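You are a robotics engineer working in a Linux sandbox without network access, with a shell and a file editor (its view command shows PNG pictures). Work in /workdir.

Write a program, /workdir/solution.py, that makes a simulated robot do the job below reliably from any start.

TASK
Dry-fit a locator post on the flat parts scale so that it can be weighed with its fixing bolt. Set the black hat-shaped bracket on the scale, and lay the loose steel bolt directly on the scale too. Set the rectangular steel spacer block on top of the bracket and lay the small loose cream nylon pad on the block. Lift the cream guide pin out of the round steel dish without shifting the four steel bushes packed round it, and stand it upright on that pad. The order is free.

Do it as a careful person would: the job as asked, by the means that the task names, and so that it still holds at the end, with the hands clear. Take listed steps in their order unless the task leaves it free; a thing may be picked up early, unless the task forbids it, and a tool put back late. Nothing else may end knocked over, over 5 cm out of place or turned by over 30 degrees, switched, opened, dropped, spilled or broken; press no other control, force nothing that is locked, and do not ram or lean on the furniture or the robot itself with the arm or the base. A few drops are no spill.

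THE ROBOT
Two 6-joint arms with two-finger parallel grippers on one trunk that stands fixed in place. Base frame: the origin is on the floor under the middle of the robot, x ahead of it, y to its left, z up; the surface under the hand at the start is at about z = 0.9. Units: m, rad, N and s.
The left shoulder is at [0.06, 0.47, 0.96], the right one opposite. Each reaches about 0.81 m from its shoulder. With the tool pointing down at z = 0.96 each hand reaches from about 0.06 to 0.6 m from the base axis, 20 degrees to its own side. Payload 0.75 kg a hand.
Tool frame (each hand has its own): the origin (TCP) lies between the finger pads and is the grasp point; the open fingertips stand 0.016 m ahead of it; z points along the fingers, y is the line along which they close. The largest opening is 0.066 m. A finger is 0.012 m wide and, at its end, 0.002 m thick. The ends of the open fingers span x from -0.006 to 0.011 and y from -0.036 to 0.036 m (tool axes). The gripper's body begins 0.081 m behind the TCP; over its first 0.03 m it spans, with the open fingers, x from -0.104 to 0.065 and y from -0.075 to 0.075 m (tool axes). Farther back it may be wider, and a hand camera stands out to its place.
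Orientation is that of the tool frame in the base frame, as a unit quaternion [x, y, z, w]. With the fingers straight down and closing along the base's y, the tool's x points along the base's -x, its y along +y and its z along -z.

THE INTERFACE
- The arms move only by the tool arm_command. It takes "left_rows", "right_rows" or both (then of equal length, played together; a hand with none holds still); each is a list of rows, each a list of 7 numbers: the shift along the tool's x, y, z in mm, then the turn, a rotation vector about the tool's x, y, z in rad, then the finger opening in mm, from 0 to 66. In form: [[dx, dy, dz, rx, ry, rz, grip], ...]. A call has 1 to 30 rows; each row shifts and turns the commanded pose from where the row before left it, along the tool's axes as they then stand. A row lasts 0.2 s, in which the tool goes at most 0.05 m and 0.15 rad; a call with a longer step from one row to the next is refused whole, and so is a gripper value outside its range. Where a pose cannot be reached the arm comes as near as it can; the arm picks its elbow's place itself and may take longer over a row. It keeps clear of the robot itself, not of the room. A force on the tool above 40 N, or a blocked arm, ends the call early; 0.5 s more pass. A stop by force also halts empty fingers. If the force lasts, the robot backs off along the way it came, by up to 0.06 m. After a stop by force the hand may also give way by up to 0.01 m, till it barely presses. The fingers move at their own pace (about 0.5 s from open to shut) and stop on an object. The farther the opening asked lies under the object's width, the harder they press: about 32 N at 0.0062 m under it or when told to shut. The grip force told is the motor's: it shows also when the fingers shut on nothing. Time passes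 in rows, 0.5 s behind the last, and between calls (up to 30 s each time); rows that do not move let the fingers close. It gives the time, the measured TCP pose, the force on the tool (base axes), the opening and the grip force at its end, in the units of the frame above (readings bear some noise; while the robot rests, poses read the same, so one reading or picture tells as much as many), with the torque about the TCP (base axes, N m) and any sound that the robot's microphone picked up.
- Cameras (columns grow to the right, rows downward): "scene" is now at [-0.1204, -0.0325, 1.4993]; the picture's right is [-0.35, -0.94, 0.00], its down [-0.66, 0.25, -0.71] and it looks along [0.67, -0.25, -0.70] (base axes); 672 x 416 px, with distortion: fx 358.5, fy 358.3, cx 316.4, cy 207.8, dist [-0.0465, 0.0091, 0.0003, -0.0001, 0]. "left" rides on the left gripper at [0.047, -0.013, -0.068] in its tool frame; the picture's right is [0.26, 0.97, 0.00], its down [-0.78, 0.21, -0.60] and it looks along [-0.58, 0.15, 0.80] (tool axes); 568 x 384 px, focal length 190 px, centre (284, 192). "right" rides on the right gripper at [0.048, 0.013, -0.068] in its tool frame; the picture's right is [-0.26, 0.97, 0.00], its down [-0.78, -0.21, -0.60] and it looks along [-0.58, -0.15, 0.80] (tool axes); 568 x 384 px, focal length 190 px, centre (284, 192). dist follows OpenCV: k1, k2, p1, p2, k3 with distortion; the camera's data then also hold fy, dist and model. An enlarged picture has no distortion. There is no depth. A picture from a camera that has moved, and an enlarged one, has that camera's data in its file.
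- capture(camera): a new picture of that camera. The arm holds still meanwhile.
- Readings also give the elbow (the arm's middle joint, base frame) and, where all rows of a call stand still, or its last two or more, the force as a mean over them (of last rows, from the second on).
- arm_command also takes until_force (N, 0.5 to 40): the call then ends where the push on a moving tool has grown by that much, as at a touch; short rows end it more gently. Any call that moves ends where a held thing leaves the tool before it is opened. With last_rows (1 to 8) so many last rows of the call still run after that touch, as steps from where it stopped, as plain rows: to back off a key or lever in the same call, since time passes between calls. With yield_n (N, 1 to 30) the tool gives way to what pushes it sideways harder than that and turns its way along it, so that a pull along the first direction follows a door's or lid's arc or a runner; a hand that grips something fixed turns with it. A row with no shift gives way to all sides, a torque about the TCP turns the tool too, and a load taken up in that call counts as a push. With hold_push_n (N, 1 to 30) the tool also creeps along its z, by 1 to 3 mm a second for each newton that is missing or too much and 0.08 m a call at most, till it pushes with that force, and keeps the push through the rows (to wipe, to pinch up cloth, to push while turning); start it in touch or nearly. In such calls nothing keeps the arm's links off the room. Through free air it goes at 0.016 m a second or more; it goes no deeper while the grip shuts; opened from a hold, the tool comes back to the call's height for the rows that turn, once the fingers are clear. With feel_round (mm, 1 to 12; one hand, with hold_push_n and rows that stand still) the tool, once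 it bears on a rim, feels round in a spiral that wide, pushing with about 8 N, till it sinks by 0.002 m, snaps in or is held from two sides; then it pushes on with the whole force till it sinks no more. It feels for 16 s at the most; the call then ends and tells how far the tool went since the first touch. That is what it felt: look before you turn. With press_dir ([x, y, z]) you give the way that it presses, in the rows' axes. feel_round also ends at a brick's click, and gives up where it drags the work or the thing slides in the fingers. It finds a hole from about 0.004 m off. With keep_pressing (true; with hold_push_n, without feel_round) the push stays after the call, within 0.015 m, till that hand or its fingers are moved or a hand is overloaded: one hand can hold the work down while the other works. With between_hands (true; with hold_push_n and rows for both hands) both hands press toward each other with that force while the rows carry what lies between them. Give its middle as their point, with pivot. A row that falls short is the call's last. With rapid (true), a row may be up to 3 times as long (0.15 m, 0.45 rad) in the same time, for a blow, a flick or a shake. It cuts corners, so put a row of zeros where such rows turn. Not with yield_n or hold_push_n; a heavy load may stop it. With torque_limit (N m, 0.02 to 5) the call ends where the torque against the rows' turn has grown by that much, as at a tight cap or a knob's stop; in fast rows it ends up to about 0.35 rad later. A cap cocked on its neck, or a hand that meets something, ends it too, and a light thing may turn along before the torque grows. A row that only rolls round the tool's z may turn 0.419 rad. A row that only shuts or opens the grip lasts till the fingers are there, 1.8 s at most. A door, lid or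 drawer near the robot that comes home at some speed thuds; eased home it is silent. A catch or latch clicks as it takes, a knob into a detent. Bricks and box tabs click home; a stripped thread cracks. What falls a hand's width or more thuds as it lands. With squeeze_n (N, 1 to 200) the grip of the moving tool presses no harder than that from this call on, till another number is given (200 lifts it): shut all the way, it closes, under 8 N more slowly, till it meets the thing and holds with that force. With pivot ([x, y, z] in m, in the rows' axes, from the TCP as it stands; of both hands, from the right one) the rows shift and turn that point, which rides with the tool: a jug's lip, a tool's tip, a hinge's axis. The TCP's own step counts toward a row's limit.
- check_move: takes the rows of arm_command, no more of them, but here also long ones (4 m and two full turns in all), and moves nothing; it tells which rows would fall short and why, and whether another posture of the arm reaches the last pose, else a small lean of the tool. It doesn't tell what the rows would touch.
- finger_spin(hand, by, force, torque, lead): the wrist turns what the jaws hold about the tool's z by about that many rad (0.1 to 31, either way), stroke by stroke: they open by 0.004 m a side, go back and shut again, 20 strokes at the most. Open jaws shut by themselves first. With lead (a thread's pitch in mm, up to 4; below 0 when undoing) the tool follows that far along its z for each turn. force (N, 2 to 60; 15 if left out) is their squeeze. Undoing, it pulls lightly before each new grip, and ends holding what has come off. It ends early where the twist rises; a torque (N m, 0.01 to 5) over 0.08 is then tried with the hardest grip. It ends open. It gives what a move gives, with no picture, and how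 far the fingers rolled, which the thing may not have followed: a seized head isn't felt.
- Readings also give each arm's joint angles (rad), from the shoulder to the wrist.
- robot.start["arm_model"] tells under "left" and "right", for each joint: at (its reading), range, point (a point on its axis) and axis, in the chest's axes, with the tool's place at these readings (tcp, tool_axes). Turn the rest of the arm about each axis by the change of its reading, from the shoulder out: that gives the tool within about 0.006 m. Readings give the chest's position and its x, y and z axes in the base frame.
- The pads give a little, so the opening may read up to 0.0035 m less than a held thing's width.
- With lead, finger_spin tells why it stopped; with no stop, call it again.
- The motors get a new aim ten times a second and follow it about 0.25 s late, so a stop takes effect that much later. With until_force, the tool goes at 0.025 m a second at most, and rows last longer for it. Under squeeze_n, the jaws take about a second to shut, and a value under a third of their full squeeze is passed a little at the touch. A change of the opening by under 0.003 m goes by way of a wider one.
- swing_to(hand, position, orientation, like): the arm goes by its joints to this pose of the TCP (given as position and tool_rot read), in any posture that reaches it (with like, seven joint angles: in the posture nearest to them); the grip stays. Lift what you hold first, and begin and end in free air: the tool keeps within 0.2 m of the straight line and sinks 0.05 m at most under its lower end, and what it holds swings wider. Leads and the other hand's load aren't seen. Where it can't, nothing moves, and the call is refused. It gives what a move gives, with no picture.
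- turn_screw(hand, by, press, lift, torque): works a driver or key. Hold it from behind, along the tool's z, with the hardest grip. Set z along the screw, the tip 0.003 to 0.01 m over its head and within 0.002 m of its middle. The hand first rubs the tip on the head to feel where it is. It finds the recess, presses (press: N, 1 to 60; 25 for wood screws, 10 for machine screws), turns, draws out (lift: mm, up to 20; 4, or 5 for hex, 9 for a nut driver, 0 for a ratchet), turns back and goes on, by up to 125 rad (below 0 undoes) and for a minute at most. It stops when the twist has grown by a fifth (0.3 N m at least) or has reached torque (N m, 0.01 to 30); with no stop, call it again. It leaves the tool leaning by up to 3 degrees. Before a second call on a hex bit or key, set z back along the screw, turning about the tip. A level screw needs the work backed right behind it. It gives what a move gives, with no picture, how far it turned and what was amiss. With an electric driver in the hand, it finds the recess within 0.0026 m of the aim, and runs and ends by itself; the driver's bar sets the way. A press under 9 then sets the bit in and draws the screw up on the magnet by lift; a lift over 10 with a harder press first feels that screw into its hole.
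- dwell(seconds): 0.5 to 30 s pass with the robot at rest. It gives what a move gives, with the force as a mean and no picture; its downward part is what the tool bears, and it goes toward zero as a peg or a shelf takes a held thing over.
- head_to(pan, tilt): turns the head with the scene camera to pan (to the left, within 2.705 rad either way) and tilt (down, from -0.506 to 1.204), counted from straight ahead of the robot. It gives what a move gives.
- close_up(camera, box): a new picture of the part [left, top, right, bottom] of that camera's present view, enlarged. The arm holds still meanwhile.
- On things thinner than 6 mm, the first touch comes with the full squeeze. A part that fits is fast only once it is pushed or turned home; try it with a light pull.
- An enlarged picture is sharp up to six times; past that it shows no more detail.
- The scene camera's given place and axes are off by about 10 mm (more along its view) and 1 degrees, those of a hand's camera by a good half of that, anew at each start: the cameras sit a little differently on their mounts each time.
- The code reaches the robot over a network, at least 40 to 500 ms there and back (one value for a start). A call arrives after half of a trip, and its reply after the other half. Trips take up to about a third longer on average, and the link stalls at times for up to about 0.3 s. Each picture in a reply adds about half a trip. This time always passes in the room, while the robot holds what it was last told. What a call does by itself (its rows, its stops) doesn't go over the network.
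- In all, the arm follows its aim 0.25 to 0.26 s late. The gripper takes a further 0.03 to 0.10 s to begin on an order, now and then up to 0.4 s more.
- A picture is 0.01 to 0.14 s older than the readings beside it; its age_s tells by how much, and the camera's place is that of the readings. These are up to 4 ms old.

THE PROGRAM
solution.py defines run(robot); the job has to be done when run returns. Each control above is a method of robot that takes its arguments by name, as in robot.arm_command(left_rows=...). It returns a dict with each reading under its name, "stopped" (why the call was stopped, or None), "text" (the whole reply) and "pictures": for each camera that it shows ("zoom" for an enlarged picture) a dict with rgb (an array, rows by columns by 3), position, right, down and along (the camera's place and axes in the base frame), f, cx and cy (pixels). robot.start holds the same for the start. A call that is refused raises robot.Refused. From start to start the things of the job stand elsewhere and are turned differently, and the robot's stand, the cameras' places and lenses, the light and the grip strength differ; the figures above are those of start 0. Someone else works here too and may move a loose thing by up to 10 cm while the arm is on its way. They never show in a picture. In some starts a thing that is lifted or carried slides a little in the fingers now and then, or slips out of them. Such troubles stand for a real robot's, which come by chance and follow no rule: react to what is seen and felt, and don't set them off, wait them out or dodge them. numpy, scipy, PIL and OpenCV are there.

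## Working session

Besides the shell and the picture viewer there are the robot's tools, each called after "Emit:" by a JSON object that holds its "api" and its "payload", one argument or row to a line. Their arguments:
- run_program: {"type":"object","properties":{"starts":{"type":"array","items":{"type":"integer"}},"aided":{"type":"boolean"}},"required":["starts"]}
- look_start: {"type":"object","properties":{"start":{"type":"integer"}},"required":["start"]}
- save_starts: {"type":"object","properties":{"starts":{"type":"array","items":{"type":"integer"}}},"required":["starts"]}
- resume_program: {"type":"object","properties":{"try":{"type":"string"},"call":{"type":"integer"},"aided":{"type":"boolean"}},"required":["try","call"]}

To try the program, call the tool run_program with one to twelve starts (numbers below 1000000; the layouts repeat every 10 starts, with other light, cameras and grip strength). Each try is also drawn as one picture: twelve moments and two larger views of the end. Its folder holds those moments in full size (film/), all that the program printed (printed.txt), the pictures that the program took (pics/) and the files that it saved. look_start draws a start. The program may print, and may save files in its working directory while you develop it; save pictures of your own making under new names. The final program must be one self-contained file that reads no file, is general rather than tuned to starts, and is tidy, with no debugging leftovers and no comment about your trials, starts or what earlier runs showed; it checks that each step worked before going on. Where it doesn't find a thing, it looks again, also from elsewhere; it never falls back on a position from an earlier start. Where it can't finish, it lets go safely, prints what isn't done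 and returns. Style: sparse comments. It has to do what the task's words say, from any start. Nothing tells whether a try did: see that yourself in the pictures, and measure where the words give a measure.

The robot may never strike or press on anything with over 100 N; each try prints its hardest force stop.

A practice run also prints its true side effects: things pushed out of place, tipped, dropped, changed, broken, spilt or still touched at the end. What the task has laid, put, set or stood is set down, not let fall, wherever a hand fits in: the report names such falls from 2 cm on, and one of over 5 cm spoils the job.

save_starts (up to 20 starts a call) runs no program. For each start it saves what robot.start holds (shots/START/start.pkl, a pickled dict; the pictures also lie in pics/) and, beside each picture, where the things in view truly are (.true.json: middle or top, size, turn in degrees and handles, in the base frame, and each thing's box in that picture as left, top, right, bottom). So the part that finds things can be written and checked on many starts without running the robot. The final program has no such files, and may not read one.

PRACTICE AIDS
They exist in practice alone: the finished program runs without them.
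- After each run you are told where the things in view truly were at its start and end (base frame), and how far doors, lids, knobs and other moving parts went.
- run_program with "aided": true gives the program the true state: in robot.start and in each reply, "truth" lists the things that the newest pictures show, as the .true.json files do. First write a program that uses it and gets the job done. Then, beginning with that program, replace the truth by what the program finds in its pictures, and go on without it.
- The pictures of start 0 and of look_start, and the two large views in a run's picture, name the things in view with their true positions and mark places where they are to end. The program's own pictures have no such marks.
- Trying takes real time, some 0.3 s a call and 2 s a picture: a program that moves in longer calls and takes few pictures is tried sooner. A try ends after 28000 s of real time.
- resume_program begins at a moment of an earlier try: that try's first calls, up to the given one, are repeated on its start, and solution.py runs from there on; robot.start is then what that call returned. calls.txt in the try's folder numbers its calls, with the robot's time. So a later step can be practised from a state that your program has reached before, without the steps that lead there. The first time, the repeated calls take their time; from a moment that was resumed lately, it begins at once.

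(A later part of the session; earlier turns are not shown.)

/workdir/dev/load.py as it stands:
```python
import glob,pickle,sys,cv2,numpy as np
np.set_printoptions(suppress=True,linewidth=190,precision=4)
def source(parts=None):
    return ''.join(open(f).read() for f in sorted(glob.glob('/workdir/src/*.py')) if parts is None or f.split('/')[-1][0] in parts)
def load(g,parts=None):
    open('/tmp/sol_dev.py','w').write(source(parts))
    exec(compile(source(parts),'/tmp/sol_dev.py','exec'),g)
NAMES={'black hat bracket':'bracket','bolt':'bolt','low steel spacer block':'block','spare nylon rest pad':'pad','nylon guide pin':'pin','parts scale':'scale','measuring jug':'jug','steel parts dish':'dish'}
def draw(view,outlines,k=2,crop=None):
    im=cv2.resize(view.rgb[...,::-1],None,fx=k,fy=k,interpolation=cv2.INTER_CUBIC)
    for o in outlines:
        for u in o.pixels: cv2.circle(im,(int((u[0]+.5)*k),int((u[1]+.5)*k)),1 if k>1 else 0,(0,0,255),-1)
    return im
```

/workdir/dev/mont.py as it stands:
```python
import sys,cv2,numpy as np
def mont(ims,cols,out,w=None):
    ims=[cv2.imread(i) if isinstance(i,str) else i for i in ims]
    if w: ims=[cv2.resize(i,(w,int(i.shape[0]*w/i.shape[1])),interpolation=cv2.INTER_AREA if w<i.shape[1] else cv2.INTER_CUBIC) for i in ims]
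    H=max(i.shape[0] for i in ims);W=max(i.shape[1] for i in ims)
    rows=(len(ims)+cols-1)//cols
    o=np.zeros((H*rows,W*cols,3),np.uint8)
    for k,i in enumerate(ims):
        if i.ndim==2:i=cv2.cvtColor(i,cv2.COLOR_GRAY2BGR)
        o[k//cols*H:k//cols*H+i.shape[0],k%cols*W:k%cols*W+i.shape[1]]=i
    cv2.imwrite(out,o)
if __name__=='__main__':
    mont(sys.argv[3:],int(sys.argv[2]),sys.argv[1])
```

View /workdir/view/m93.png

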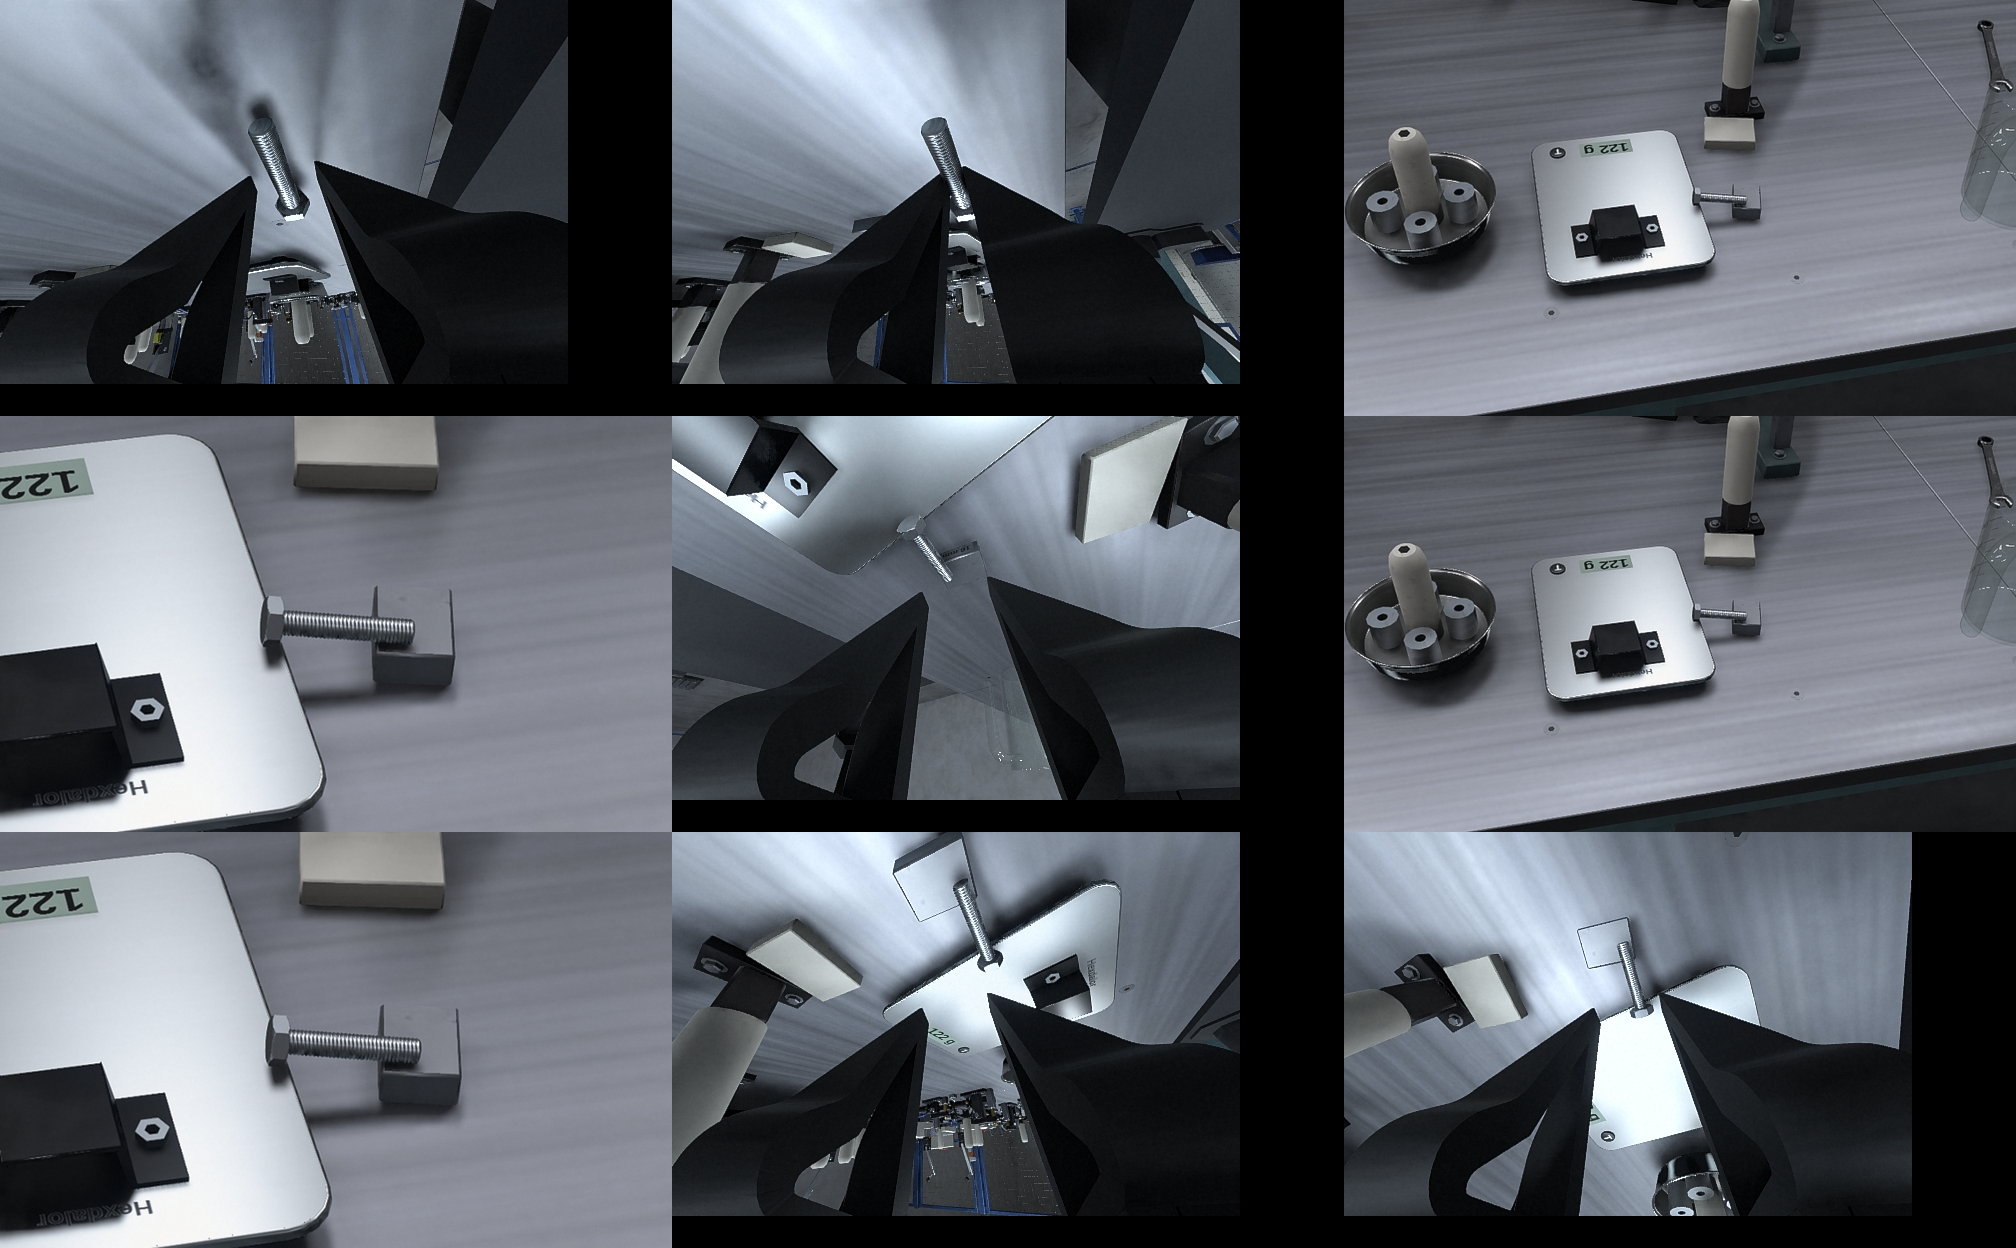

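Emit:
{"api": "run_program", "payload": {
  "starts": [100,101,102,103,104,105,106,107,108,109]
}}

```text
start 100: the program ran to its end; ended at 307 s after 138 calls; force stops 0; side effects: none; picture: runs/026_start100/film.png
truly, at the start (base frame, m): black hat bracket middle [0.371, -0.284, 0.911], turned 108.0 degrees; parts scale pan top [0.44, -0.05, 0.918], turned 90.0 degrees; bolt middle [0.34, -0.407, 0.909], turned 107.0 degrees; low steel spacer block middle [0.484, -0.18, 0.908], turned 117.0 degrees; spare nylon rest pad middle [0.584, -0.251, 0.907], turned -162.0 degrees; nylon guide pin middle [0.468, 0.15, 0.969], turned 90.0 degrees; steel spacer bush middle [0.468, 0.188, 0.929], turned 90.0 degrees; steel spacer bush middle [0.468, 0.112, 0.929], turned 90.0 degrees; steel spacer bush middle [0.43, 0.15, 0.929], turned 90.0 degrees; steel spacer bush middle [0.506, 0.15, 0.929], turned 90.0 degrees; measuring jug middle [0.44, -0.58, 0.972], turned 120.0 degrees; parts scale middle [0.458, -0.05, 0.909], turned 90.0 degrees; steel parts dish middle [0.468, 0.15, 0.921], turned 90.0 degrees
truly, at the end (base frame, m): black hat bracket middle [0.42, -0.049, 0.929], turned 90.0 degrees; parts scale pan top [0.44, -0.05, 0.918], turned 90.0 degrees; bolt middle [0.491, -0.079, 0.927], turned -91.0 degrees; low steel spacer block middle [0.422, -0.047, 0.948], turned 89.0 degrees; spare nylon rest pad middle [0.423, -0.049, 0.963], turned -91.0 degrees; nylon guide pin middle [0.422, -0.047, 1.025], turned 29.0 degrees; steel spacer bush middle [0.468, 0.188, 0.929], turned 90.0 degrees; steel spacer bush middle [0.468, 0.112, 0.929], turned 90.0 degrees; steel spacer bush middle [0.43, 0.15, 0.929], turned 90.0 degrees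; steel spacer bush middle [0.506, 0.15, 0.929], turned 90.0 degrees; measuring jug middle [0.44, -0.58, 0.972], turned 120.0 degrees; lid middle [0.46, -0.85, 1.16], turned 110.0 degrees
truly, parts that move: parts scale tare button slides from 0 (shut) to 2 (open) mm: -0 at the start, -0 to -0 on the way, -0 at the end

start 101: the program ran to its end; ended at 458 s after 188 calls; force stops 0; side effects: none; picture: runs/026_start101/film.png
truly, at the start (base frame, m): black hat bracket middle [0.47, -0.282, 0.911], turned -33.0 degrees; parts scale pan top [0.487, 0.0, 0.918], turned 90.0 degrees; bolt middle [0.383, -0.127, 0.909], turned 150.0 degrees; low steel spacer block middle [0.366, -0.19, 0.908], turned -129.0 degrees; spare nylon rest pad middle [0.704, -0.167, 0.907], turned 166.0 degrees; nylon guide pin middle [0.515, 0.2, 0.969], turned 90.0 degrees; steel spacer bush middle [0.515, 0.238, 0.929], turned 90.0 degrees; steel spacer bush middle [0.515, 0.162, 0.929], turned 90.0 degrees; steel spacer bush middle [0.477, 0.2, 0.929], turned 90.0 degrees; steel spacer bush middle [0.553, 0.2, 0.929], turned 90.0 degrees; parts scale middle [0.505, 0.0, 0.909], turned 90.0 degrees; steel parts dish middle [0.515, 0.2, 0.921], turned 90.0 degrees; parts scale tare button middle [0.591, 0.055, 0.919], slid to -0.0 (shut 0.0, open 0.002); measuring jug middle [0.49, -0.53, 0.972], turned 120.0 degrees
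truly, at the end (base frame, m): black hat bracket middle [0.455, 0.01, 0.929], turned 90.0 degrees; parts scale pan top [0.487, 0.0, 0.918], turned 90.0 degrees; bolt middle [0.535, -0.031, 0.927], turned -91.0 degrees; low steel spacer block middle [0.455, 0.014, 0.948], turned -90.0 degrees; spare nylon rest pad middle [0.453, 0.018, 0.963], turned -91.0 degrees; nylon guide pin middle [0.451, 0.017, 1.025], turned 88.0 degrees; steel spacer bush middle [0.515, 0.238, 0.929], turned 90.0 degrees; steel spacer bush middle [0.515, 0.162, 0.929], turned 90.0 degrees; steel spacer bush middle [0.477, 0.2, 0.929], turned 90.0 degrees; steel spacer bush middle [0.553, 0.2, 0.929], turned 90.0 degrees; measuring jug middle [0.49, -0.53, 0.972], turned 120.0 degrees; lid middle [0.51, -0.8, 1.16], turned 110.0 degrees
truly, parts that move: parts scale tare button slides from 0 (shut) to 2 (open) mm: -0 at the start, -0 to -0 on the way, -0 at the end
the bracket has shifted

start 102: the program ran to its end; ended at 329 s after 145 calls; force stops 0; side effects: none; picture: runs/026_start102/film.png
truly, at the start (base frame, m): black hat bracket middle [0.453, -0.41, 0.911], turned -179.0 degrees; parts scale pan top [0.384, -0.05, 0.918], turned 90.0 degrees; bolt middle [0.312, -0.256, 0.909], turned -89.0 degrees; low steel spacer block middle [0.396, -0.21, 0.908], turned -120.0 degrees; spare nylon rest pad middle [0.534, -0.285, 0.907], turned 110.0 degrees; nylon guide pin middle [0.412, 0.15, 0.969], turned 90.0 degrees; steel spacer bush middle [0.412, 0.188, 0.929], turned 90.0 degrees; steel spacer bush middle [0.412, 0.112, 0.929], turned 90.0 degrees; steel spacer bush middle [0.374, 0.15, 0.929], turned 90.0 degrees; steel spacer bush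 middle [0.45, 0.15, 0.929], turned 90.0 degrees; measuring jug middle [0.44, -0.58, 0.972], turned 120.0 degrees; steel parts dish middle [0.412, 0.15, 0.921], turned 90.0 degrees; lid middle [0.46, -0.85, 1.16], turned 110.0 degrees; parts scale middle [0.402, -0.05, 0.909], turned 90.0 degrees
truly, at the end (base frame, m): black hat bracket middle [0.385, -0.04, 0.929], turned 179.0 degrees; parts scale pan top [0.384, -0.05, 0.918], turned 90.0 degrees; bolt middle [0.365, -0.098, 0.927], turned 178.0 degrees; low steel spacer block middle [0.386, -0.038, 0.948], turned -91.0 degrees; spare nylon rest pad middle [0.387, -0.037, 0.963], turned 179.0 degrees; nylon guide pin middle [0.386, -0.039, 1.025], turned 120.0 degrees; steel spacer bush middle [0.412, 0.188, 0.929], turned 90.0 degrees; steel spacer bush middle [0.412, 0.112, 0.929], turned 90.0 degrees; steel spacer bush middle [0.374, 0.15, 0.929], turned 90.0 degrees; steel spacer bush middle [0.45, 0.15, 0.929], turned 90.0 degrees; measuring jug middle [0.44, -0.58, 0.972], turned 120.0 degrees; lid middle [0.46, -0.85, 1.16], turned 110.0 degrees; steel parts dish middle [0.412, 0.15, 0.921], turned 90.0 degrees
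truly, parts that move: parts scale tare button slides from 0 (shut) to 2 (open) mm: -0 at the start, -0 to -0 on the way, -0 at the end
the bracket is not where it was

start 103: the program ran to its end; ended at 340 s after 153 calls; force stops 0; side effects: none; picture: runs/026_start103/film.png
truly, at the start (base frame, m): black hat bracket middle [0.551, -0.357, 0.911], turned -1.0 degrees; parts scale pan top [0.492, -0.115, 0.918], turned 90.0 degrees; bolt middle [0.346, -0.339, 0.909], turned -104.0 degrees; low steel spacer block middle [0.49, -0.253, 0.908], turned 166.0 degrees; spare nylon rest pad middle [0.611, -0.266, 0.907], turned 167.0 degrees; nylon guide pin middle [0.52, 0.085, 0.969], turned 90.0 degrees; steel spacer bush middle [0.52, 0.123, 0.929], turned 90.0 degrees; steel spacer bush middle [0.52, 0.047, 0.929], turned 90.0 degrees; steel spacer bush middle [0.482, 0.085, 0.929], turned 90.0 degrees; steel spacer bush middle [0.558, 0.085, 0.929], turned 90.0 degrees; measuring jug middle [0.44, -0.53, 0.972], turned 120.0 degrees; parts scale middle [0.51, -0.115, 0.909], turned 90.0 degrees
truly, at the end (base frame, m): black hat bracket middle [0.452, -0.105, 0.929], turned 89.0 degrees; parts scale pan top [0.492, -0.115, 0.918], turned 90.0 degrees; bolt middle [0.521, -0.135, 0.927], turned 89.0 degrees; low steel spacer block middle [0.453, -0.101, 0.948], turned 179.0 degrees; spare nylon rest pad middle [0.452, -0.101, 0.963], turned 178.0 degrees; nylon guide pin middle [0.451, -0.101, 1.025], turned 29.0 degrees; steel spacer bush middle [0.52, 0.123, 0.929], turned 90.0 degrees; steel spacer bush middle [0.52, 0.047, 0.929], turned 90.0 degrees; steel spacer bush middle [0.482, 0.085, 0.929], turned 90.0 degrees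; steel spacer bush middle [0.558, 0.085, 0.929], turned 90.0 degrees; measuring jug middle [0.44, -0.53, 0.972], turned 120.0 degrees; lid middle [0.46, -0.8, 1.16], turned 110.0 degrees; deionised water jug middle [0.46, -0.8, 1.034], turned 110.0 degrees
truly, parts that move: parts scale tare button slides from 0 (shut) to 2 (open) mm: -0 at the start, -0 to -0 on the way, -0 at the end
the bolt is not where it was

start 104: the program ran to its end; ended at 325 s after 131 calls; force stops 0; side effects: none; picture: runs/026_start104/film.png
truly, at the start (base frame, m): black hat bracket middle [0.545, -0.284, 0.911], turned -129.0 degrees; parts scale pan top [0.421, -0.05, 0.918], turned 90.0 degrees; bolt middle [0.315, -0.381, 0.909], turned 112.0 degrees; low steel spacer block middle [0.396, -0.254, 0.908], turned -86.0 degrees; spare nylon rest pad middle [0.546, -0.185, 0.907], turned -179.0 degrees; nylon guide pin middle [0.449, 0.15, 0.969], turned 90.0 degrees; steel spacer bush middle [0.449, 0.188, 0.929], turned 90.0 degrees; steel spacer bush middle [0.449, 0.112, 0.929], turned 90.0 degrees; steel spacer bush middle [0.411, 0.15, 0.929], turned 90.0 degrees; steel spacer bush middle [0.487, 0.15, 0.929], turned 90.0 degrees; measuring jug middle [0.44, -0.58, 0.972], turned 120.0 degrees; parts scale middle [0.439, -0.05, 0.909], turned 90.0 degrees; steel parts dish middle [0.449, 0.15, 0.921], turned 90.0 degrees; parts scale tare button middle [0.525, 0.005, 0.919], slid to -0.0 (shut 0.0, open 0.002)
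truly, at the end (base frame, m): black hat bracket middle [0.424, -0.039, 0.929], turned 180.0 degrees; parts scale pan top [0.421, -0.05, 0.918], turned 90.0 degrees; bolt middle [0.401, -0.099, 0.927], turned 179.0 degrees; low steel spacer block middle [0.426, -0.036, 0.948], turned -1.0 degrees; spare nylon rest pad middle [0.425, -0.036, 0.963], turned 180.0 degrees; nylon guide pin middle [0.424, -0.038, 1.025], turned 120.0 degrees; steel spacer bush middle [0.449, 0.188, 0.929], turned 90.0 degrees; steel spacer bush middle [0.449, 0.112, 0.929], turned 90.0 degrees; steel spacer bush middle [0.411, 0.15, 0.929], turned 90.0 degrees; steel spacer bush middle [0.487, 0.15, 0.929], turned 90.0 degrees; measuring jug middle [0.44, -0.58, 0.972], turned 120.0 degrees; lid middle [0.46, -0.85, 1.16], turned 110.0 degrees
truly, parts that move: parts scale tare button slides from 0 (shut) to 2 (open) mm: -0 at the start, -0 to -0 on the way, -0 at the end

start 105: the program ran to its end; ended at 334 s after 158 calls; force stops 0; side effects: none; picture: runs/026_start105/film.png
truly, at the start (base frame, m): black hat bracket middle [0.556, -0.382, 0.911], turned 134.0 degrees; parts scale pan top [0.492, -0.099, 0.918], turned 90.0 degrees; bolt middle [0.386, -0.403, 0.909], turned 66.0 degrees; low steel spacer block middle [0.479, -0.289, 0.908], turned 83.0 degrees; spare nylon rest pad middle [0.565, -0.279, 0.907], turned 130.0 degrees; nylon guide pin middle [0.52, 0.101, 0.969], turned 90.0 degrees; steel spacer bush middle [0.52, 0.139, 0.929], turned 90.0 degrees; steel spacer bush middle [0.52, 0.063, 0.929], turned 90.0 degrees; steel spacer bush middle [0.482, 0.101, 0.929], turned 90.0 degrees; measuring jug middle [0.44, -0.58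, 0.972], turned 120.0 degrees; parts scale middle [0.51, -0.099, 0.909], turned 90.0 degrees; parts scale tare button middle [0.596, -0.044, 0.919], slid to -0.0 (shut 0.0, open 0.002)
truly, at the end (base frame, m): black hat bracket middle [0.483, -0.068, 0.929], turned -180.0 degrees; parts scale pan top [0.492, -0.099, 0.918], turned 90.0 degrees; bolt middle [0.474, -0.149, 0.927], turned -1.0 degrees; low steel spacer block middle [0.484, -0.065, 0.948], turned -180.0 degrees; spare nylon rest pad middle [0.484, -0.063, 0.963], turned 90.0 degrees; nylon guide pin middle [0.482, -0.065, 1.025], turned 31.0 degrees; steel spacer bush middle [0.52, 0.139, 0.929], turned 90.0 degrees; steel spacer bush middle [0.52, 0.063, 0.929], turned 90.0 degrees; steel spacer bush middle [0.482, 0.101, 0.929], turned 90.0 degrees; steel spacer bush middle [0.558, 0.101, 0.929], turned 90.0 degrees; measuring jug middle [0.44, -0.58, 0.972], turned 120.0 degrees; lid middle [0.46, -0.85, 1.16], turned 110.0 degrees
truly, parts that move: parts scale tare button slides from 0 (shut) to 2 (open) mm: -0 at the start, -0 to -0 on the way, -0 at the end
the right arm stopped: stopped in row 17 (right hand): the held thing left the tool; the commanded pose is now the measured one

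start 106: the program ran to its end; ended at 407 s after 176 calls; force stops 0; side effects: none; picture: runs/026_start106/film.png
truly, at the start (base frame, m): black hat bracket middle [0.485, -0.346, 0.911], turned 31.0 degrees; parts scale pan top [0.492, -0.091, 0.918], turned 90.0 degrees; bolt middle [0.396, -0.374, 0.909], turned -103.0 degrees; low steel spacer block middle [0.346, -0.19, 0.908], turned -131.0 degrees; spare nylon rest pad middle [0.71, -0.234, 0.907], turned -178.0 degrees; nylon guide pin middle [0.52, 0.109, 0.969], turned 90.0 degrees; steel spacer bush middle [0.52, 0.147, 0.929], turned 90.0 degrees; steel spacer bush middle [0.52, 0.071, 0.929], turned 90.0 degrees; steel spacer bush middle [0.482, 0.109, 0.929], turned 90.0 degrees; steel spacer bush middle [0.558, 0.109, 0.929], turned 90.0 degrees; parts scale middle [0.51, -0.091, 0.909], turned 90.0 degrees; parts scale tare button middle [0.596, -0.036, 0.919], slid to -0.0 (shut 0.0, open 0.002); steel parts dish middle [0.52, 0.109, 0.921], turned 90.0 degrees; measuring jug middle [0.44, -0.58, 0.972], turned 120.0 degrees
truly, at the end (base frame, m): black hat bracket middle [0.457, -0.081, 0.929], turned 89.0 degrees; parts scale pan top [0.492, -0.091, 0.918], turned 90.0 degrees; bolt middle [0.533, -0.113, 0.927], turned 89.0 degrees; low steel spacer block middle [0.461, -0.078, 0.948], turned -91.0 degrees; spare nylon rest pad middle [0.467, -0.077, 0.963], turned 178.0 degrees; nylon guide pin middle [0.462, -0.079, 1.025], turned 119.0 degrees; steel spacer bush middle [0.52, 0.147, 0.929], turned 90.0 degrees; steel spacer bush middle [0.52, 0.071, 0.929], turned 90.0 degrees; steel spacer bush middle [0.482, 0.109, 0.929], turned 90.0 degrees; steel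 spacer bush middle [0.558, 0.109, 0.929], turned 90.0 degrees; measuring jug middle [0.44, -0.58, 0.972], turned 120.0 degrees; lid middle [0.46, -0.85, 1.16], turned 110.0 degrees
truly, parts that move: parts scale tare button slides from 0 (shut) to 2 (open) mm: -0 at the start, -0 to -0 on the way, -0 at the end
the bolt has shifted
the bolt has shifted
the bolt has shifted
the right hand does not settle at its goal

start 107: the program ran to its end; ended at 338 s after 132 calls; force stops 0; side effects: none; picture: runs/026_start107/film.png
truly, at the start (base frame, m): black hat bracket middle [0.469, -0.323, 0.911], turned 96.0 degrees; parts scale pan top [0.423, -0.05, 0.918], turned 90.0 degrees; bolt middle [0.372, -0.365, 0.909], turned -147.0 degrees; low steel spacer block middle [0.534, -0.209, 0.908], turned 10.0 degrees; spare nylon rest pad middle [0.617, -0.204, 0.907], turned 133.0 degrees; nylon guide pin middle [0.451, 0.15, 0.969], turned 90.0 degrees; steel spacer bush middle [0.451, 0.188, 0.929], turned 90.0 degrees; steel spacer bush middle [0.451, 0.112, 0.929], turned 90.0 degrees; steel spacer bush middle [0.413, 0.15, 0.929], turned 90.0 degrees; steel spacer bush middle [0.489, 0.15, 0.929], turned 90.0 degrees; parts scale middle [0.441, -0.05, 0.909], turned 90.0 degrees; steel parts dish middle [0.451, 0.15, 0.921], turned 90.0 degrees; parts scale tare button middle [0.527, 0.005, 0.919], slid to -0.0 (shut 0.0, open 0.002); measuring jug middle [0.44, -0.58, 0.972], turned 120.0 degrees
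truly, at the end (base frame, m): black hat bracket middle [0.425, -0.06, 0.929], turned 0.0 degrees; parts scale pan top [0.423, -0.05, 0.918], turned 90.0 degrees; bolt middle [0.392, -0.001, 0.927], turned -2.0 degrees; low steel spacer block middle [0.426, -0.06, 0.948], turned 0.0 degrees; spare nylon rest pad middle [0.425, -0.059, 0.963], turned 90.0 degrees; nylon guide pin middle [0.423, -0.059, 1.025], turned 118.0 degrees; steel spacer bush middle [0.451, 0.188, 0.929], turned 90.0 degrees; steel spacer bush middle [0.451, 0.112, 0.929], turned 90.0 degrees; steel spacer bush middle [0.413, 0.15, 0.929], turned 90.0 degrees; steel spacer bush middle [0.489, 0.15, 0.929], turned 90.0 degrees; measuring jug middle [0.44, -0.58, 0.972], turned 120.0 degrees; lid middle [0.46, -0.85, 1.16], turned 110.0 degrees
truly, parts that move: parts scale tare button slides from 0 (shut) to 2 (open) mm: -0 at the start, -0 to -0 on the way, -0 at the end

start 108: the program ran to its end; ended at 354 s after 157 calls; force stops 0; side effects: none; picture: runs/026_start108/film.png
truly, at the start (base frame, m): black hat bracket middle [0.5, -0.203, 0.911], turned 107.0 degrees; parts scale pan top [0.455, -0.05, 0.918], turned 90.0 degrees; bolt middle [0.317, -0.327, 0.909], turned 26.0 degrees; low steel spacer block middle [0.45, -0.344, 0.908], turned -16.0 degrees; spare nylon rest pad middle [0.631, -0.252, 0.907], turned -20.0 degrees; nylon guide pin middle [0.483, 0.15, 0.969], turned 90.0 degrees; steel spacer bush middle [0.483, 0.188, 0.929], turned 90.0 degrees; steel spacer bush middle [0.483, 0.112, 0.929], turned 90.0 degrees; steel spacer bush middle [0.445, 0.15, 0.929], turned 90.0 degrees; steel spacer bush middle [0.521, 0.15, 0.929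], turned 90.0 degrees; measuring jug middle [0.44, -0.58, 0.972], turned 120.0 degrees; parts scale middle [0.473, -0.05, 0.909], turned 90.0 degrees; steel parts dish middle [0.483, 0.15, 0.921], turned 90.0 degrees; parts scale tare button middle [0.559, 0.005, 0.919], slid to -0.0 (shut 0.0, open 0.002)
truly, at the end (base frame, m): black hat bracket middle [0.444, -0.039, 0.929], turned -1.0 degrees; parts scale pan top [0.455, -0.05, 0.918], turned 90.0 degrees; bolt middle [0.436, -0.099, 0.927], turned -1.0 degrees; low steel spacer block middle [0.448, -0.038, 0.948], turned 89.0 degrees; spare nylon rest pad middle [0.45, -0.035, 0.963], turned 88.0 degrees; nylon guide pin middle [0.449, -0.037, 1.025], turned 20.0 degrees; steel spacer bush middle [0.483, 0.188, 0.929], turned 90.0 degrees; steel spacer bush middle [0.483, 0.112, 0.929], turned 90.0 degrees; steel spacer bush middle [0.445, 0.15, 0.929], turned 90.0 degrees; steel spacer bush middle [0.521, 0.15, 0.929], turned 90.0 degrees; measuring jug middle [0.44, -0.58, 0.972], turned 120.0 degrees; lid middle [0.46, -0.85, 1.16], turned 110.0 degrees
truly, parts that move: parts scale tare button slides from 0 (shut) to 2 (open) mm: -0 at the start, -0 to -0 on the way, -0 at the end
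the bracket is not where it was
the bracket has shifted

start 109: the program ran to its end; ended at 316 s after 140 calls; force stops 0; side effects: none; picture: runs/026_start109/film.png
truly, at the start (base frame, m): black hat bracket middle [0.534, -0.399, 0.911], turned 88.0 degrees; parts scale pan top [0.437, -0.05, 0.918], turned 90.0 degrees; bolt middle [0.306, -0.385, 0.909], turned -138.0 degrees; low steel spacer block middle [0.338, -0.261, 0.908], turned -89.0 degrees; spare nylon rest pad middle [0.547, -0.24, 0.907], turned -169.0 degrees; nylon guide pin middle [0.465, 0.15, 0.969], turned 90.0 degrees; steel spacer bush middle [0.465, 0.188, 0.929], turned 90.0 degrees; steel spacer bush middle [0.465, 0.112, 0.929], turned 90.0 degrees; steel spacer bush middle [0.427, 0.15, 0.929], turned 90.0 degrees; steel spacer bush middle [0.503, 0.15, 0.929], turned 90.0 degrees; measuring jug middle [0.44, -0.58, 0.972], turned 120.0 degrees; parts scale middle [0.455, -0.05, 0.909], turned 90.0 degrees; steel parts dish middle [0.465, 0.15, 0.921], turned 90.0 degrees
truly, at the end (base frame, m): black hat bracket middle [0.438, -0.059, 0.929], turned 180.0 degrees; parts scale pan top [0.437, -0.05, 0.918], turned 90.0 degrees; bolt middle [0.409, 0.002, 0.927], turned -1.0 degrees; low steel spacer block middle [0.439, -0.056, 0.948], turned 0.0 degrees; spare nylon rest pad middle [0.439, -0.056, 0.963], turned 179.0 degrees; nylon guide pin middle [0.44, -0.057, 1.025], turned 103.0 degrees; steel spacer bush middle [0.465, 0.188, 0.929], turned 90.0 degrees; steel spacer bush middle [0.465, 0.112, 0.929], turned 90.0 degrees; steel spacer bush middle [0.427, 0.15, 0.929], turned 90.0 degrees; steel spacer bush middle [0.503, 0.15, 0.929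], turned 90.0 degrees; measuring jug middle [0.44, -0.58, 0.972], turned 120.0 degrees; lid middle [0.46, -0.85, 1.16], turned 110.0 degrees
truly, parts that move: parts scale tare button slides from 0 (shut) to 2 (open) mm: -0 at the start, -0 to -0 on the way, -0 at the end
```

Emit:
{"api": "save_starts", "payload": {
  "starts": [101,103,106]
}}

```text
shots/101: start.pkl, pics/000_scene.true.json, pics/000_right.true.json, pics/000_left.true.json
shots/103: start.pkl, pics/000_scene.true.json, pics/000_right.true.json, pics/000_left.true.json
shots/106: start.pkl, pics/000_scene.true.json, pics/000_right.true.json, pics/000_left.true.json
```

```bash
cd /workdir; for s in 101 103 106; do ls runs/026_start$s/pics | grep png | tr '\n' ' ' | sed 's/.png//g; s/_right/r/g; s/_left/l/g; s/_zoom/z/g'; echo; echo; done
```

```text
000l 000r 000_scene 005_scene 006z 007z 008z 009z 010z 012z 013z 014z 016z 019r 022r 026r 028r 031r 035r 039r 042r 044r 048r 053r 056r 058r 062r 066r 069r 071r 075r 080r 083r 085r 089r 093r 099r 102r 107r 111r 115l 117l 121l 123l 125l 129l 131l 133l 135l 139l 146r 148r 150r 154r 156r 158r 161r 165r 169r 172r 174r 180r 184r 186r 189r 192r 198l 200l 202l 207l 209l 211l 213l 215l 219l 222z 223z 224z 

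000l 000r 000_scene 004_scene 005z 006z 007z 008z 009z 011z 012z 013z 015z 018r 021r 025r 028r 030r 034r 038r 041r 044r 048r 052r 055r 059z 060z 061z 062z 064z 065z 066z 067z 068z 069z 074r 077r 079r 083r 087r 090r 092r 095r 101r 103r 106r 109r 112r 114r 119r 122r 127r 129r 132r 136r 138r 141r 143r 146r 150l 152l 156l 158l 160l 165l 167l 169l 171l 176l 179l 182z 183z 184z 

000l 000r 000_scene 004_scene 005z 006z 007z 008z 009z 011z 012z 013z 015z 018r 021r 025r 027r 030r 034r 037r 039r 042r 046r 050r 053r 059r 061r 064r 070r 073r 076r 079r 090z 091z 092z 093z 094z 095z 100r 102r 107r 110r 115r 118r 121r 124r 128r 130r 134r 137r 139r 142r 145r 148r 153r 155r 158r 162r 164r 166r 170r 173r 177l 179l 183l 185l 188l 193l 195l 197l 199l 202l 206l 209z 210z 211z 
```

```bash
cd /workdir && python3 dev/replay2.py runs/026_start101 shots/101 150 2>&1 | grep -v "head" | tail -24 | cut -c1-200; R=runs/026_start101/pics; python3 dev/mont.py view/m101.png 3 $R/107_right.png $R/111_right.png $R/117_left.png $R/125_left.png $R/129_left.png $R/135_left.png $R/139_left.png $R/146_right.png $R/150_right.png
```

```text
[111] see right  scale 0.86 post 0.88 bracket 0.78 pad 0.95 block 0.45 bolt 0.78 | tool moved [0.6 0.3 0.3][ 0.   0.1 -0. ]
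[111] see right  scale 0.86 post 0.88 pad 0.94 block 0.86 bolt 0.78 | tool moved [ 0.7  0.5 -0.1][ 0.1 -0.  -0. ]
[111] see right  scale 0.86 post 0.89 bracket 0.78 pad 0.95 block 0.85 bolt 0.78 | tool moved [0.6 0.4 0.1][ 0.1  0.  -0. ]
[111] plan bracket right cost 0.3 (0.1) w 0.044 [432.3  30.  943. ] pitch 40 yaw 89 -> [452.5  -7.3 943. ] pitch 40 yaw 90
[111] plan bracket left cost 0.3 (0.0) w 0.044 [432.4  39.4 943.7] pitch 32 yaw -91 -> [462.6  12.1 943.7] pitch 32 yaw -90
[115] eye True [100.  96.] [ -0.1   0.4 -16.6  -0.3   2.1  -2. ]
[115] see left  scale 0.87 dish 0.86 pin 0.90 post 0.82 bracket 0.85 pad 0.75 bolt 0.58 | tool moved [-3.9 -5.1  2.8][-0.8 -0.7 -0.3]
[117] see left  scale 0.91 dish 0.85 pin 0.69 other post 0.68 bracket 0.82 block 0.67 bolt 0.74 | tool moved [-1.  -0.9 -0.9][-0.   0.1  0.1]
[121] see left  scale 0.81 bracket 0.90 pad 0.86 block 0.57 bolt 0.76 | tool moved [ 2.4  0.5 -0.6][ 0.1 -0.4  0.2]
[123] see left  scale 0.83 bracket 0.84 block 0.68 bolt 0.58 | tool moved [-0.  -0.2 -0.3][-0.  0. -0.]
[125] see left  scale 0.81 bracket 0.85 block 0.59 | tool moved [-0.2 -0.2 -0.4][-0.  0. -0.]
[129] see left  scale 0.86 bracket 0.83 inhand[-0.1  0.   0. ][0.2 0.1 0. ] pad 0.69 bolt 0.60 | tool moved [0.4 0.1 0. ][ 0. -0.  0.]
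[129] plan bracket left cost 0.3 (0.0) w 0.0428 [436.7  38.9 983.7] pitch 32 yaw -91 -> [456.8  11.4 943.4] pitch 32 yaw -91
[131] see left  scale 0.88 bracket 0.79 inhand[ 0.  -0.1 -0.1][0.1 0.  0.1] bolt 0.52 | tool moved [-0.1 -0.2  0.1][ 0. -0.  0.]
[133] see left  scale 0.85 bracket 0.88 inhand[ 0.  -0.  -0.1][ 0.1 -0.1 -0. ] block 0.52 bolt 0.71 | tool moved [ 0.3  0.3 -0.3][-0.1  0.  -0. ]
[135] see left  scale 0.80 bracket 0.78 inhand[ 0.1 -0.  -0.1][0.  0.7 0.1] block 0.58 bolt 0.68 | tool moved [-0.   0.  -0.1][-0.  0. -0.]
[139] see left  scale 0.75 bracket 0.86 pad 0.76 block 0.61 bolt 0.75 | tool moved [0.3 0.1 0.1][ 0.  -0.1  0. ]
[139] plan block right cost 0.1 (0.1) w 0.03 [ 462.1 -167.8  917.8] pitch 40 yaw 89 -> [455.3  -2.2 958.4] pitch 40 yaw 89
[146] see right  scale 0.82 dish 0.62 pin 0.83 other post 0.64 bracket 0.88 pad 0.95 block 0.96 bolt 0.75 | tool moved [0.3 0.5 0.1][0.1 0.1 0. ]
[148] see right  scale 0.94 dish 0.48 pin 0.92 other post 0.69 bracket 0.81 pad 0.95 block 0.92 bolt 0.76 | tool moved [ 0.2 -0.   0. ][-0.1 -0.1  0. ]
[150] see right  scale 0.99 dish 0.44 pin 0.78 other post 0.88 bracket 0.74 pad 0.96 block 0.63 bolt 0.61 | tool moved [ 0.1  0.4 -0.1][-0.1 -0.   0. ]
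[150] see right  scale 0.99 dish 0.44 pin 0.78 other post 0.88 bracket 0.71 pad 0.96 block 0.74 bolt 0.62 | tool moved [ 0.1  0.5 -0.2][-0.1 -0.1  0. ]
[150] see right  scale 0.99 dish 0.45 pin 0.78 other post 0.85 bracket 0.73 pad 0.98 block 0.86 bolt 0.61 | tool moved [0.  0.4 0.1][-0.1  0.   0. ]
peak MB 256
```

View /workdir/runs/026_start101/film.png

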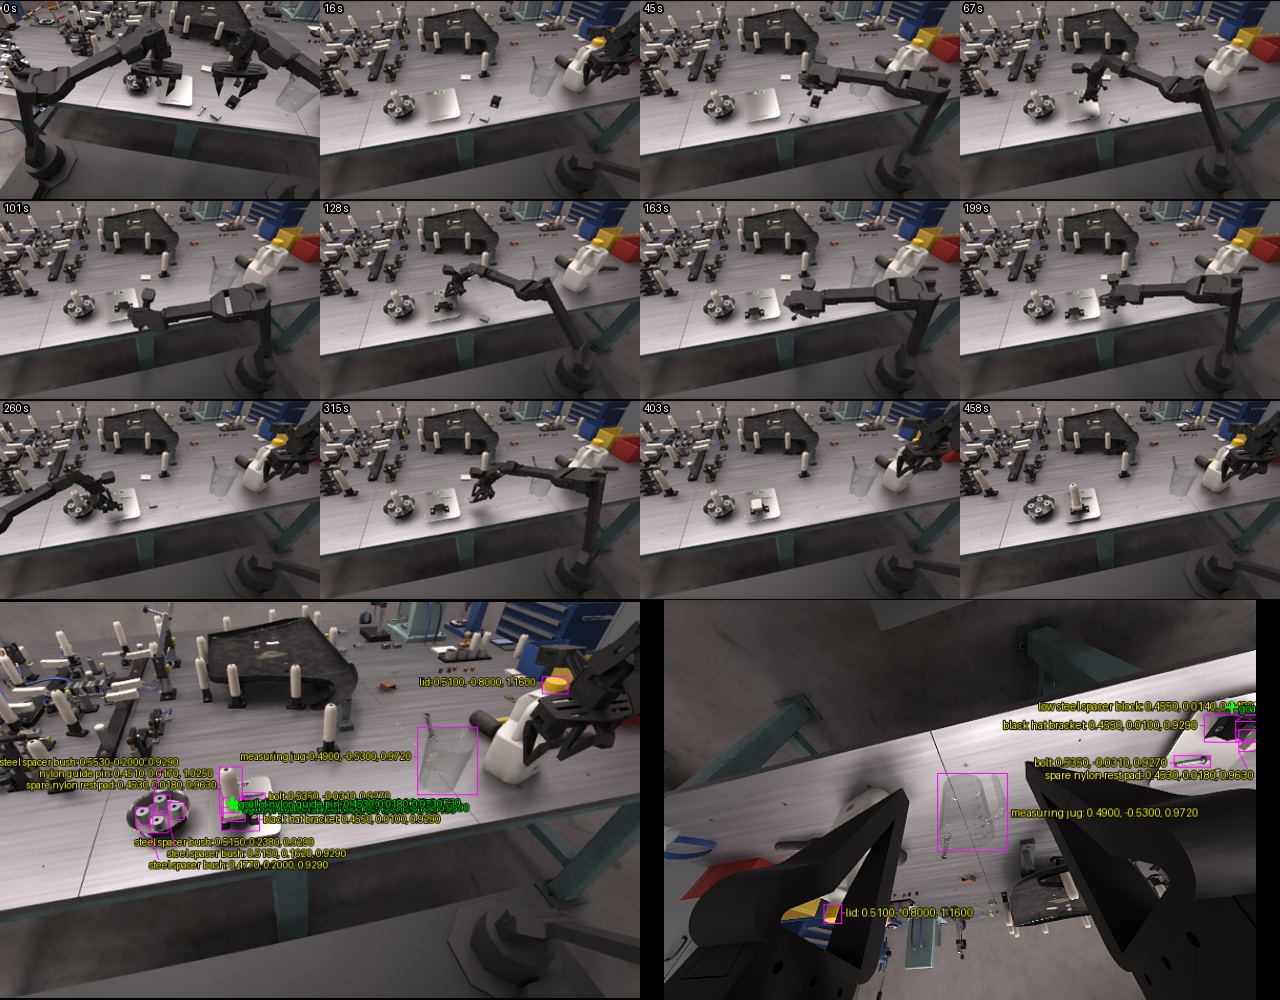

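```bash
cd /workdir && R=runs/026_start101/pics; python3 dev/mont.py view/m101.png 3 $R/075_right.png $R/080_right.png $R/085_right.png $R/089_right.png $R/093_right.png $R/099_right.png; python3 dev/replay2.py runs/026_start106 shots/106 80 2>&1 | grep -v "head" | tail -32 | cut -c1-200;  python3 dev/mont.py view/m106.png 3 /tmp/fit/0{50,53,59,61,64,70,73,76,79}.jpg
```

```text
  File "/tmp/sol_dev.py", line 1530, in look
    raise Trouble(f"the {name} is not where it was")
Trouble: the bolt is not where it was

During handling of the above exception, another exception occurred:

Traceback (most recent call last):
  File "/workdir/dev/replay2.py", line 48, in <module>
    replay(sys.argv[1],sys.argv[2],int(sys.argv[3]) if len(sys.argv)>3 else 9999)
    ~~~~~~^^^^^^^^^^^^^^^^^^^^^^^^^^^^^^^^^^^^^^^^^^^^^^^^^^^^^^^^^^^^^^^^^^^^^^^
  File "/workdir/dev/replay2.py", line 44, in replay
    try: job.work()
         ~~~~~~~~^^
  File "/tmp/sol_dev.py", line 1750, in work
    self.clear()
    ~~~~~~~~~~^^
  File "/tmp/sol_dev.py", line 1742, in clear
    self.free(arm)
    ~~~~~~~~~^^^^^
  File "/tmp/sol_dev.py", line 1733, in free
    arm.let_go()
    ~~~~~~~~~~^^
  File "/tmp/sol_dev.py", line 768, in let_go
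    self.play(self.upright_steps(-0.005, 60), until_force=25)
    ~~~~~~~~~^^^^^^^^^^^^^^^^^^^^^^^^^^^^^^^^^^^^^^^^^^^^^^^^
  File "/tmp/sol_dev.py", line 746, in play
    self.call("arm_command", **{self.side + "_rows": rows[i:i + 30]}, **options)
    ~~~~~~~~~^^^^^^^^^^^^^^^^^^^^^^^^^^^^^^^^^^^^^^^^^^^^^^^^^^^^^^^^^^^^^^^^^^^
  File "/tmp/sol_dev.py", line 735, in call
    reply = getattr(self.robot, control)(**arguments)
            ~~~~~~~^^^^^^^^^^^^^^^^^^^^^
AttributeError: 'R' object has no attribute 'arm_command'[ WARN:0@0.047] global loadsave.cpp:275 findDecoder imread_('/tmp/fit/076.jpg'): can't open/read file: check file path/integrity
[ WARN:0@0.047] global loadsave.cpp:275 findDecoder imread_('/tmp/fit/079.jpg'): can't open/read file: check file path/integrity
Traceback (most recent call last):
  File "/workdir/dev/mont.py", line 13, in <module>
    mont(sys.argv[3:],int(sys.argv[2]),sys.argv[1])
    ~~~~^^^^^^^^^^^^^^^^^^^^^^^^^^^^^^^^^^^^^^^^^^^
  File "/workdir/dev/mont.py", line 5, in mont
    H=max(i.shape[0] for i in ims);W=max(i.shape[1] for i in ims)
  File "/workdir/dev/mont.py", line 5, in <genexpr>
    H=max(i.shape[0] for i in ims);W=max(i.shape[1] for i in ims)
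          ^^^^^^^
AttributeError: 'NoneType' object has no attribute 'shape'
```

```bash
cd /workdir && python3 dev/replay2.py runs/026_start106 shots/106 73 2>/dev/null | grep -v "head" | grep -A40 "^\[46\]" | cut -c1-180; R=runs/026_start106/pics; python3 dev/mont.py view/m106.png 3 $R/0{50,53,59,61,64,70,73,76,79}_right.png; sed -n 62,84p runs/026_start106/calls.txt | tr '\n' ';'
```

```text
[46] see right  scale 0.95 dish 0.84 pin 0.93 other post 0.84 bracket 0.93 | tool moved [0.2 0.3 0.1][-0.1 -0.1 -0. ]
[46] plan bolt right cost 0.7 (0.6) w 0.0096 [ 409.5 -360.9  917. ] pitch -40 yaw 79 -> [ 541.5 -122.9  935.1] pitch -40 yaw -90
[50] see right  bolt 0.61 | tool moved [-0.2 -1.   0.7][-0.1 -0.2 -0. ]
[50] see right  bolt 0.72 | tool moved [-0.1 -0.2  0.3][-0. -0. -0.]
[50] see right  bolt 0.73 | tool moved [-0.  -0.1  0.2][-0. -0. -0.]
[53] see right  bolt 0.13 | tool moved [0. 0. 0.][0. 0. 0.]
[53] see right  bolt 0.85 | tool moved [-0.1  0.1  0.1][-0.1 -0.  -0. ]
[53] see right  bolt 0.15 | tool moved [0. 0. 0.][0. 0. 0.]
[53] TROUBLE the bolt has shifted
the bolt has shifted
[53] plan bolt right cost 0.6 (0.6) w 0.0096 [ 465.2 -427.4  917. ] pitch 40 yaw -99 -> [ 541.  -122.9  935.2] pitch 40 yaw 90
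[59] see right  bolt 0.52 | tool moved [ 0.3  0.4 -0.4][ 0.1 -0.1  0.1]
[59] see right  bolt 0.62 | tool moved [-0.  0.  0.][-0.  0. -0.]
[59] see right  bolt 0.61 | tool moved [-0.1  0.2 -0. ][ 0.  0. -0.]
[61] see right  bolt 0.51 | tool moved [-0.2 -0.1  0.5][-0. -0.  0.]
[61] see right  bolt 0.67 | tool moved [-0.1 -0.1  0.6][-0.1  0.  -0. ]
[61] see right  bolt 0.67 | tool moved [-0.   0.   0.1][-0. -0. -0.]
[64] see right  bolt 0.72 | tool moved [ 0.1  0.  -0.1][-0.1  0.  -0. ]
[70] OFF 34mm 3.19rad
[70] see right  bolt 0.04 inhand[-0.  0.  0.][-0. -0.  0.] | tool moved [0. 0. 0.][0. 0. 0.]
[70] see right  | tool moved [0. 0. 0.][0. 0. 0.]
[70] see right  | tool moved [-0.1 -0.   0. ][ 0.  0. -0.]
[70] TROUBLE the bolt is not where it was
the bolt is not where it was
[70] plan bolt right cost 1.2 (0.0) w 0.0084 [ 465.8 -421.2 1030.6] pitch -25 yaw 78 -> [ 471.5 -393.1  917. ] pitch 40 yaw -30
[73] OFF 46mm 2.60rad
[73] see right  bolt 0.16 inhand[0. 0. 0.][-0.  0.  0.] | tool moved [0. 0. 0.][0. 0. 0.]
[73] see right  | tool moved [0. 0. 0.][0. 0. 0.]
[73] see right  bolt 0.17 inhand[0. 0. 0.][-0.  0.  0.] | tool moved [0. 0. 0.][0. 0. 0.]
[73] TROUBLE the bolt is not where it was
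the bolt is not where it was
62 142.1 s arm_command;63 144.1 s arm_command;64 146.1 s arm_command;65 148.0 s arm_command;66 150.0 s arm_command;67 157.4 s arm_command;68 161.1 s arm_command;69 161.2 s close_up;70 161.4 s close_up;71 161.6 s close_up;72 161.8 s close_up;73 162.9 s close_up;74 163.2 s close_up;75 173.2 s arm_command;76 175.2 s arm_command;77 176.1 s arm_command;78 176.2 s capture;79 180.1 s arm_command;80 180.2 s capture;81 182.3 s arm_command;82 184.3 s arm_command;83 187.3 s arm_command;84 187.3 s capture;
```

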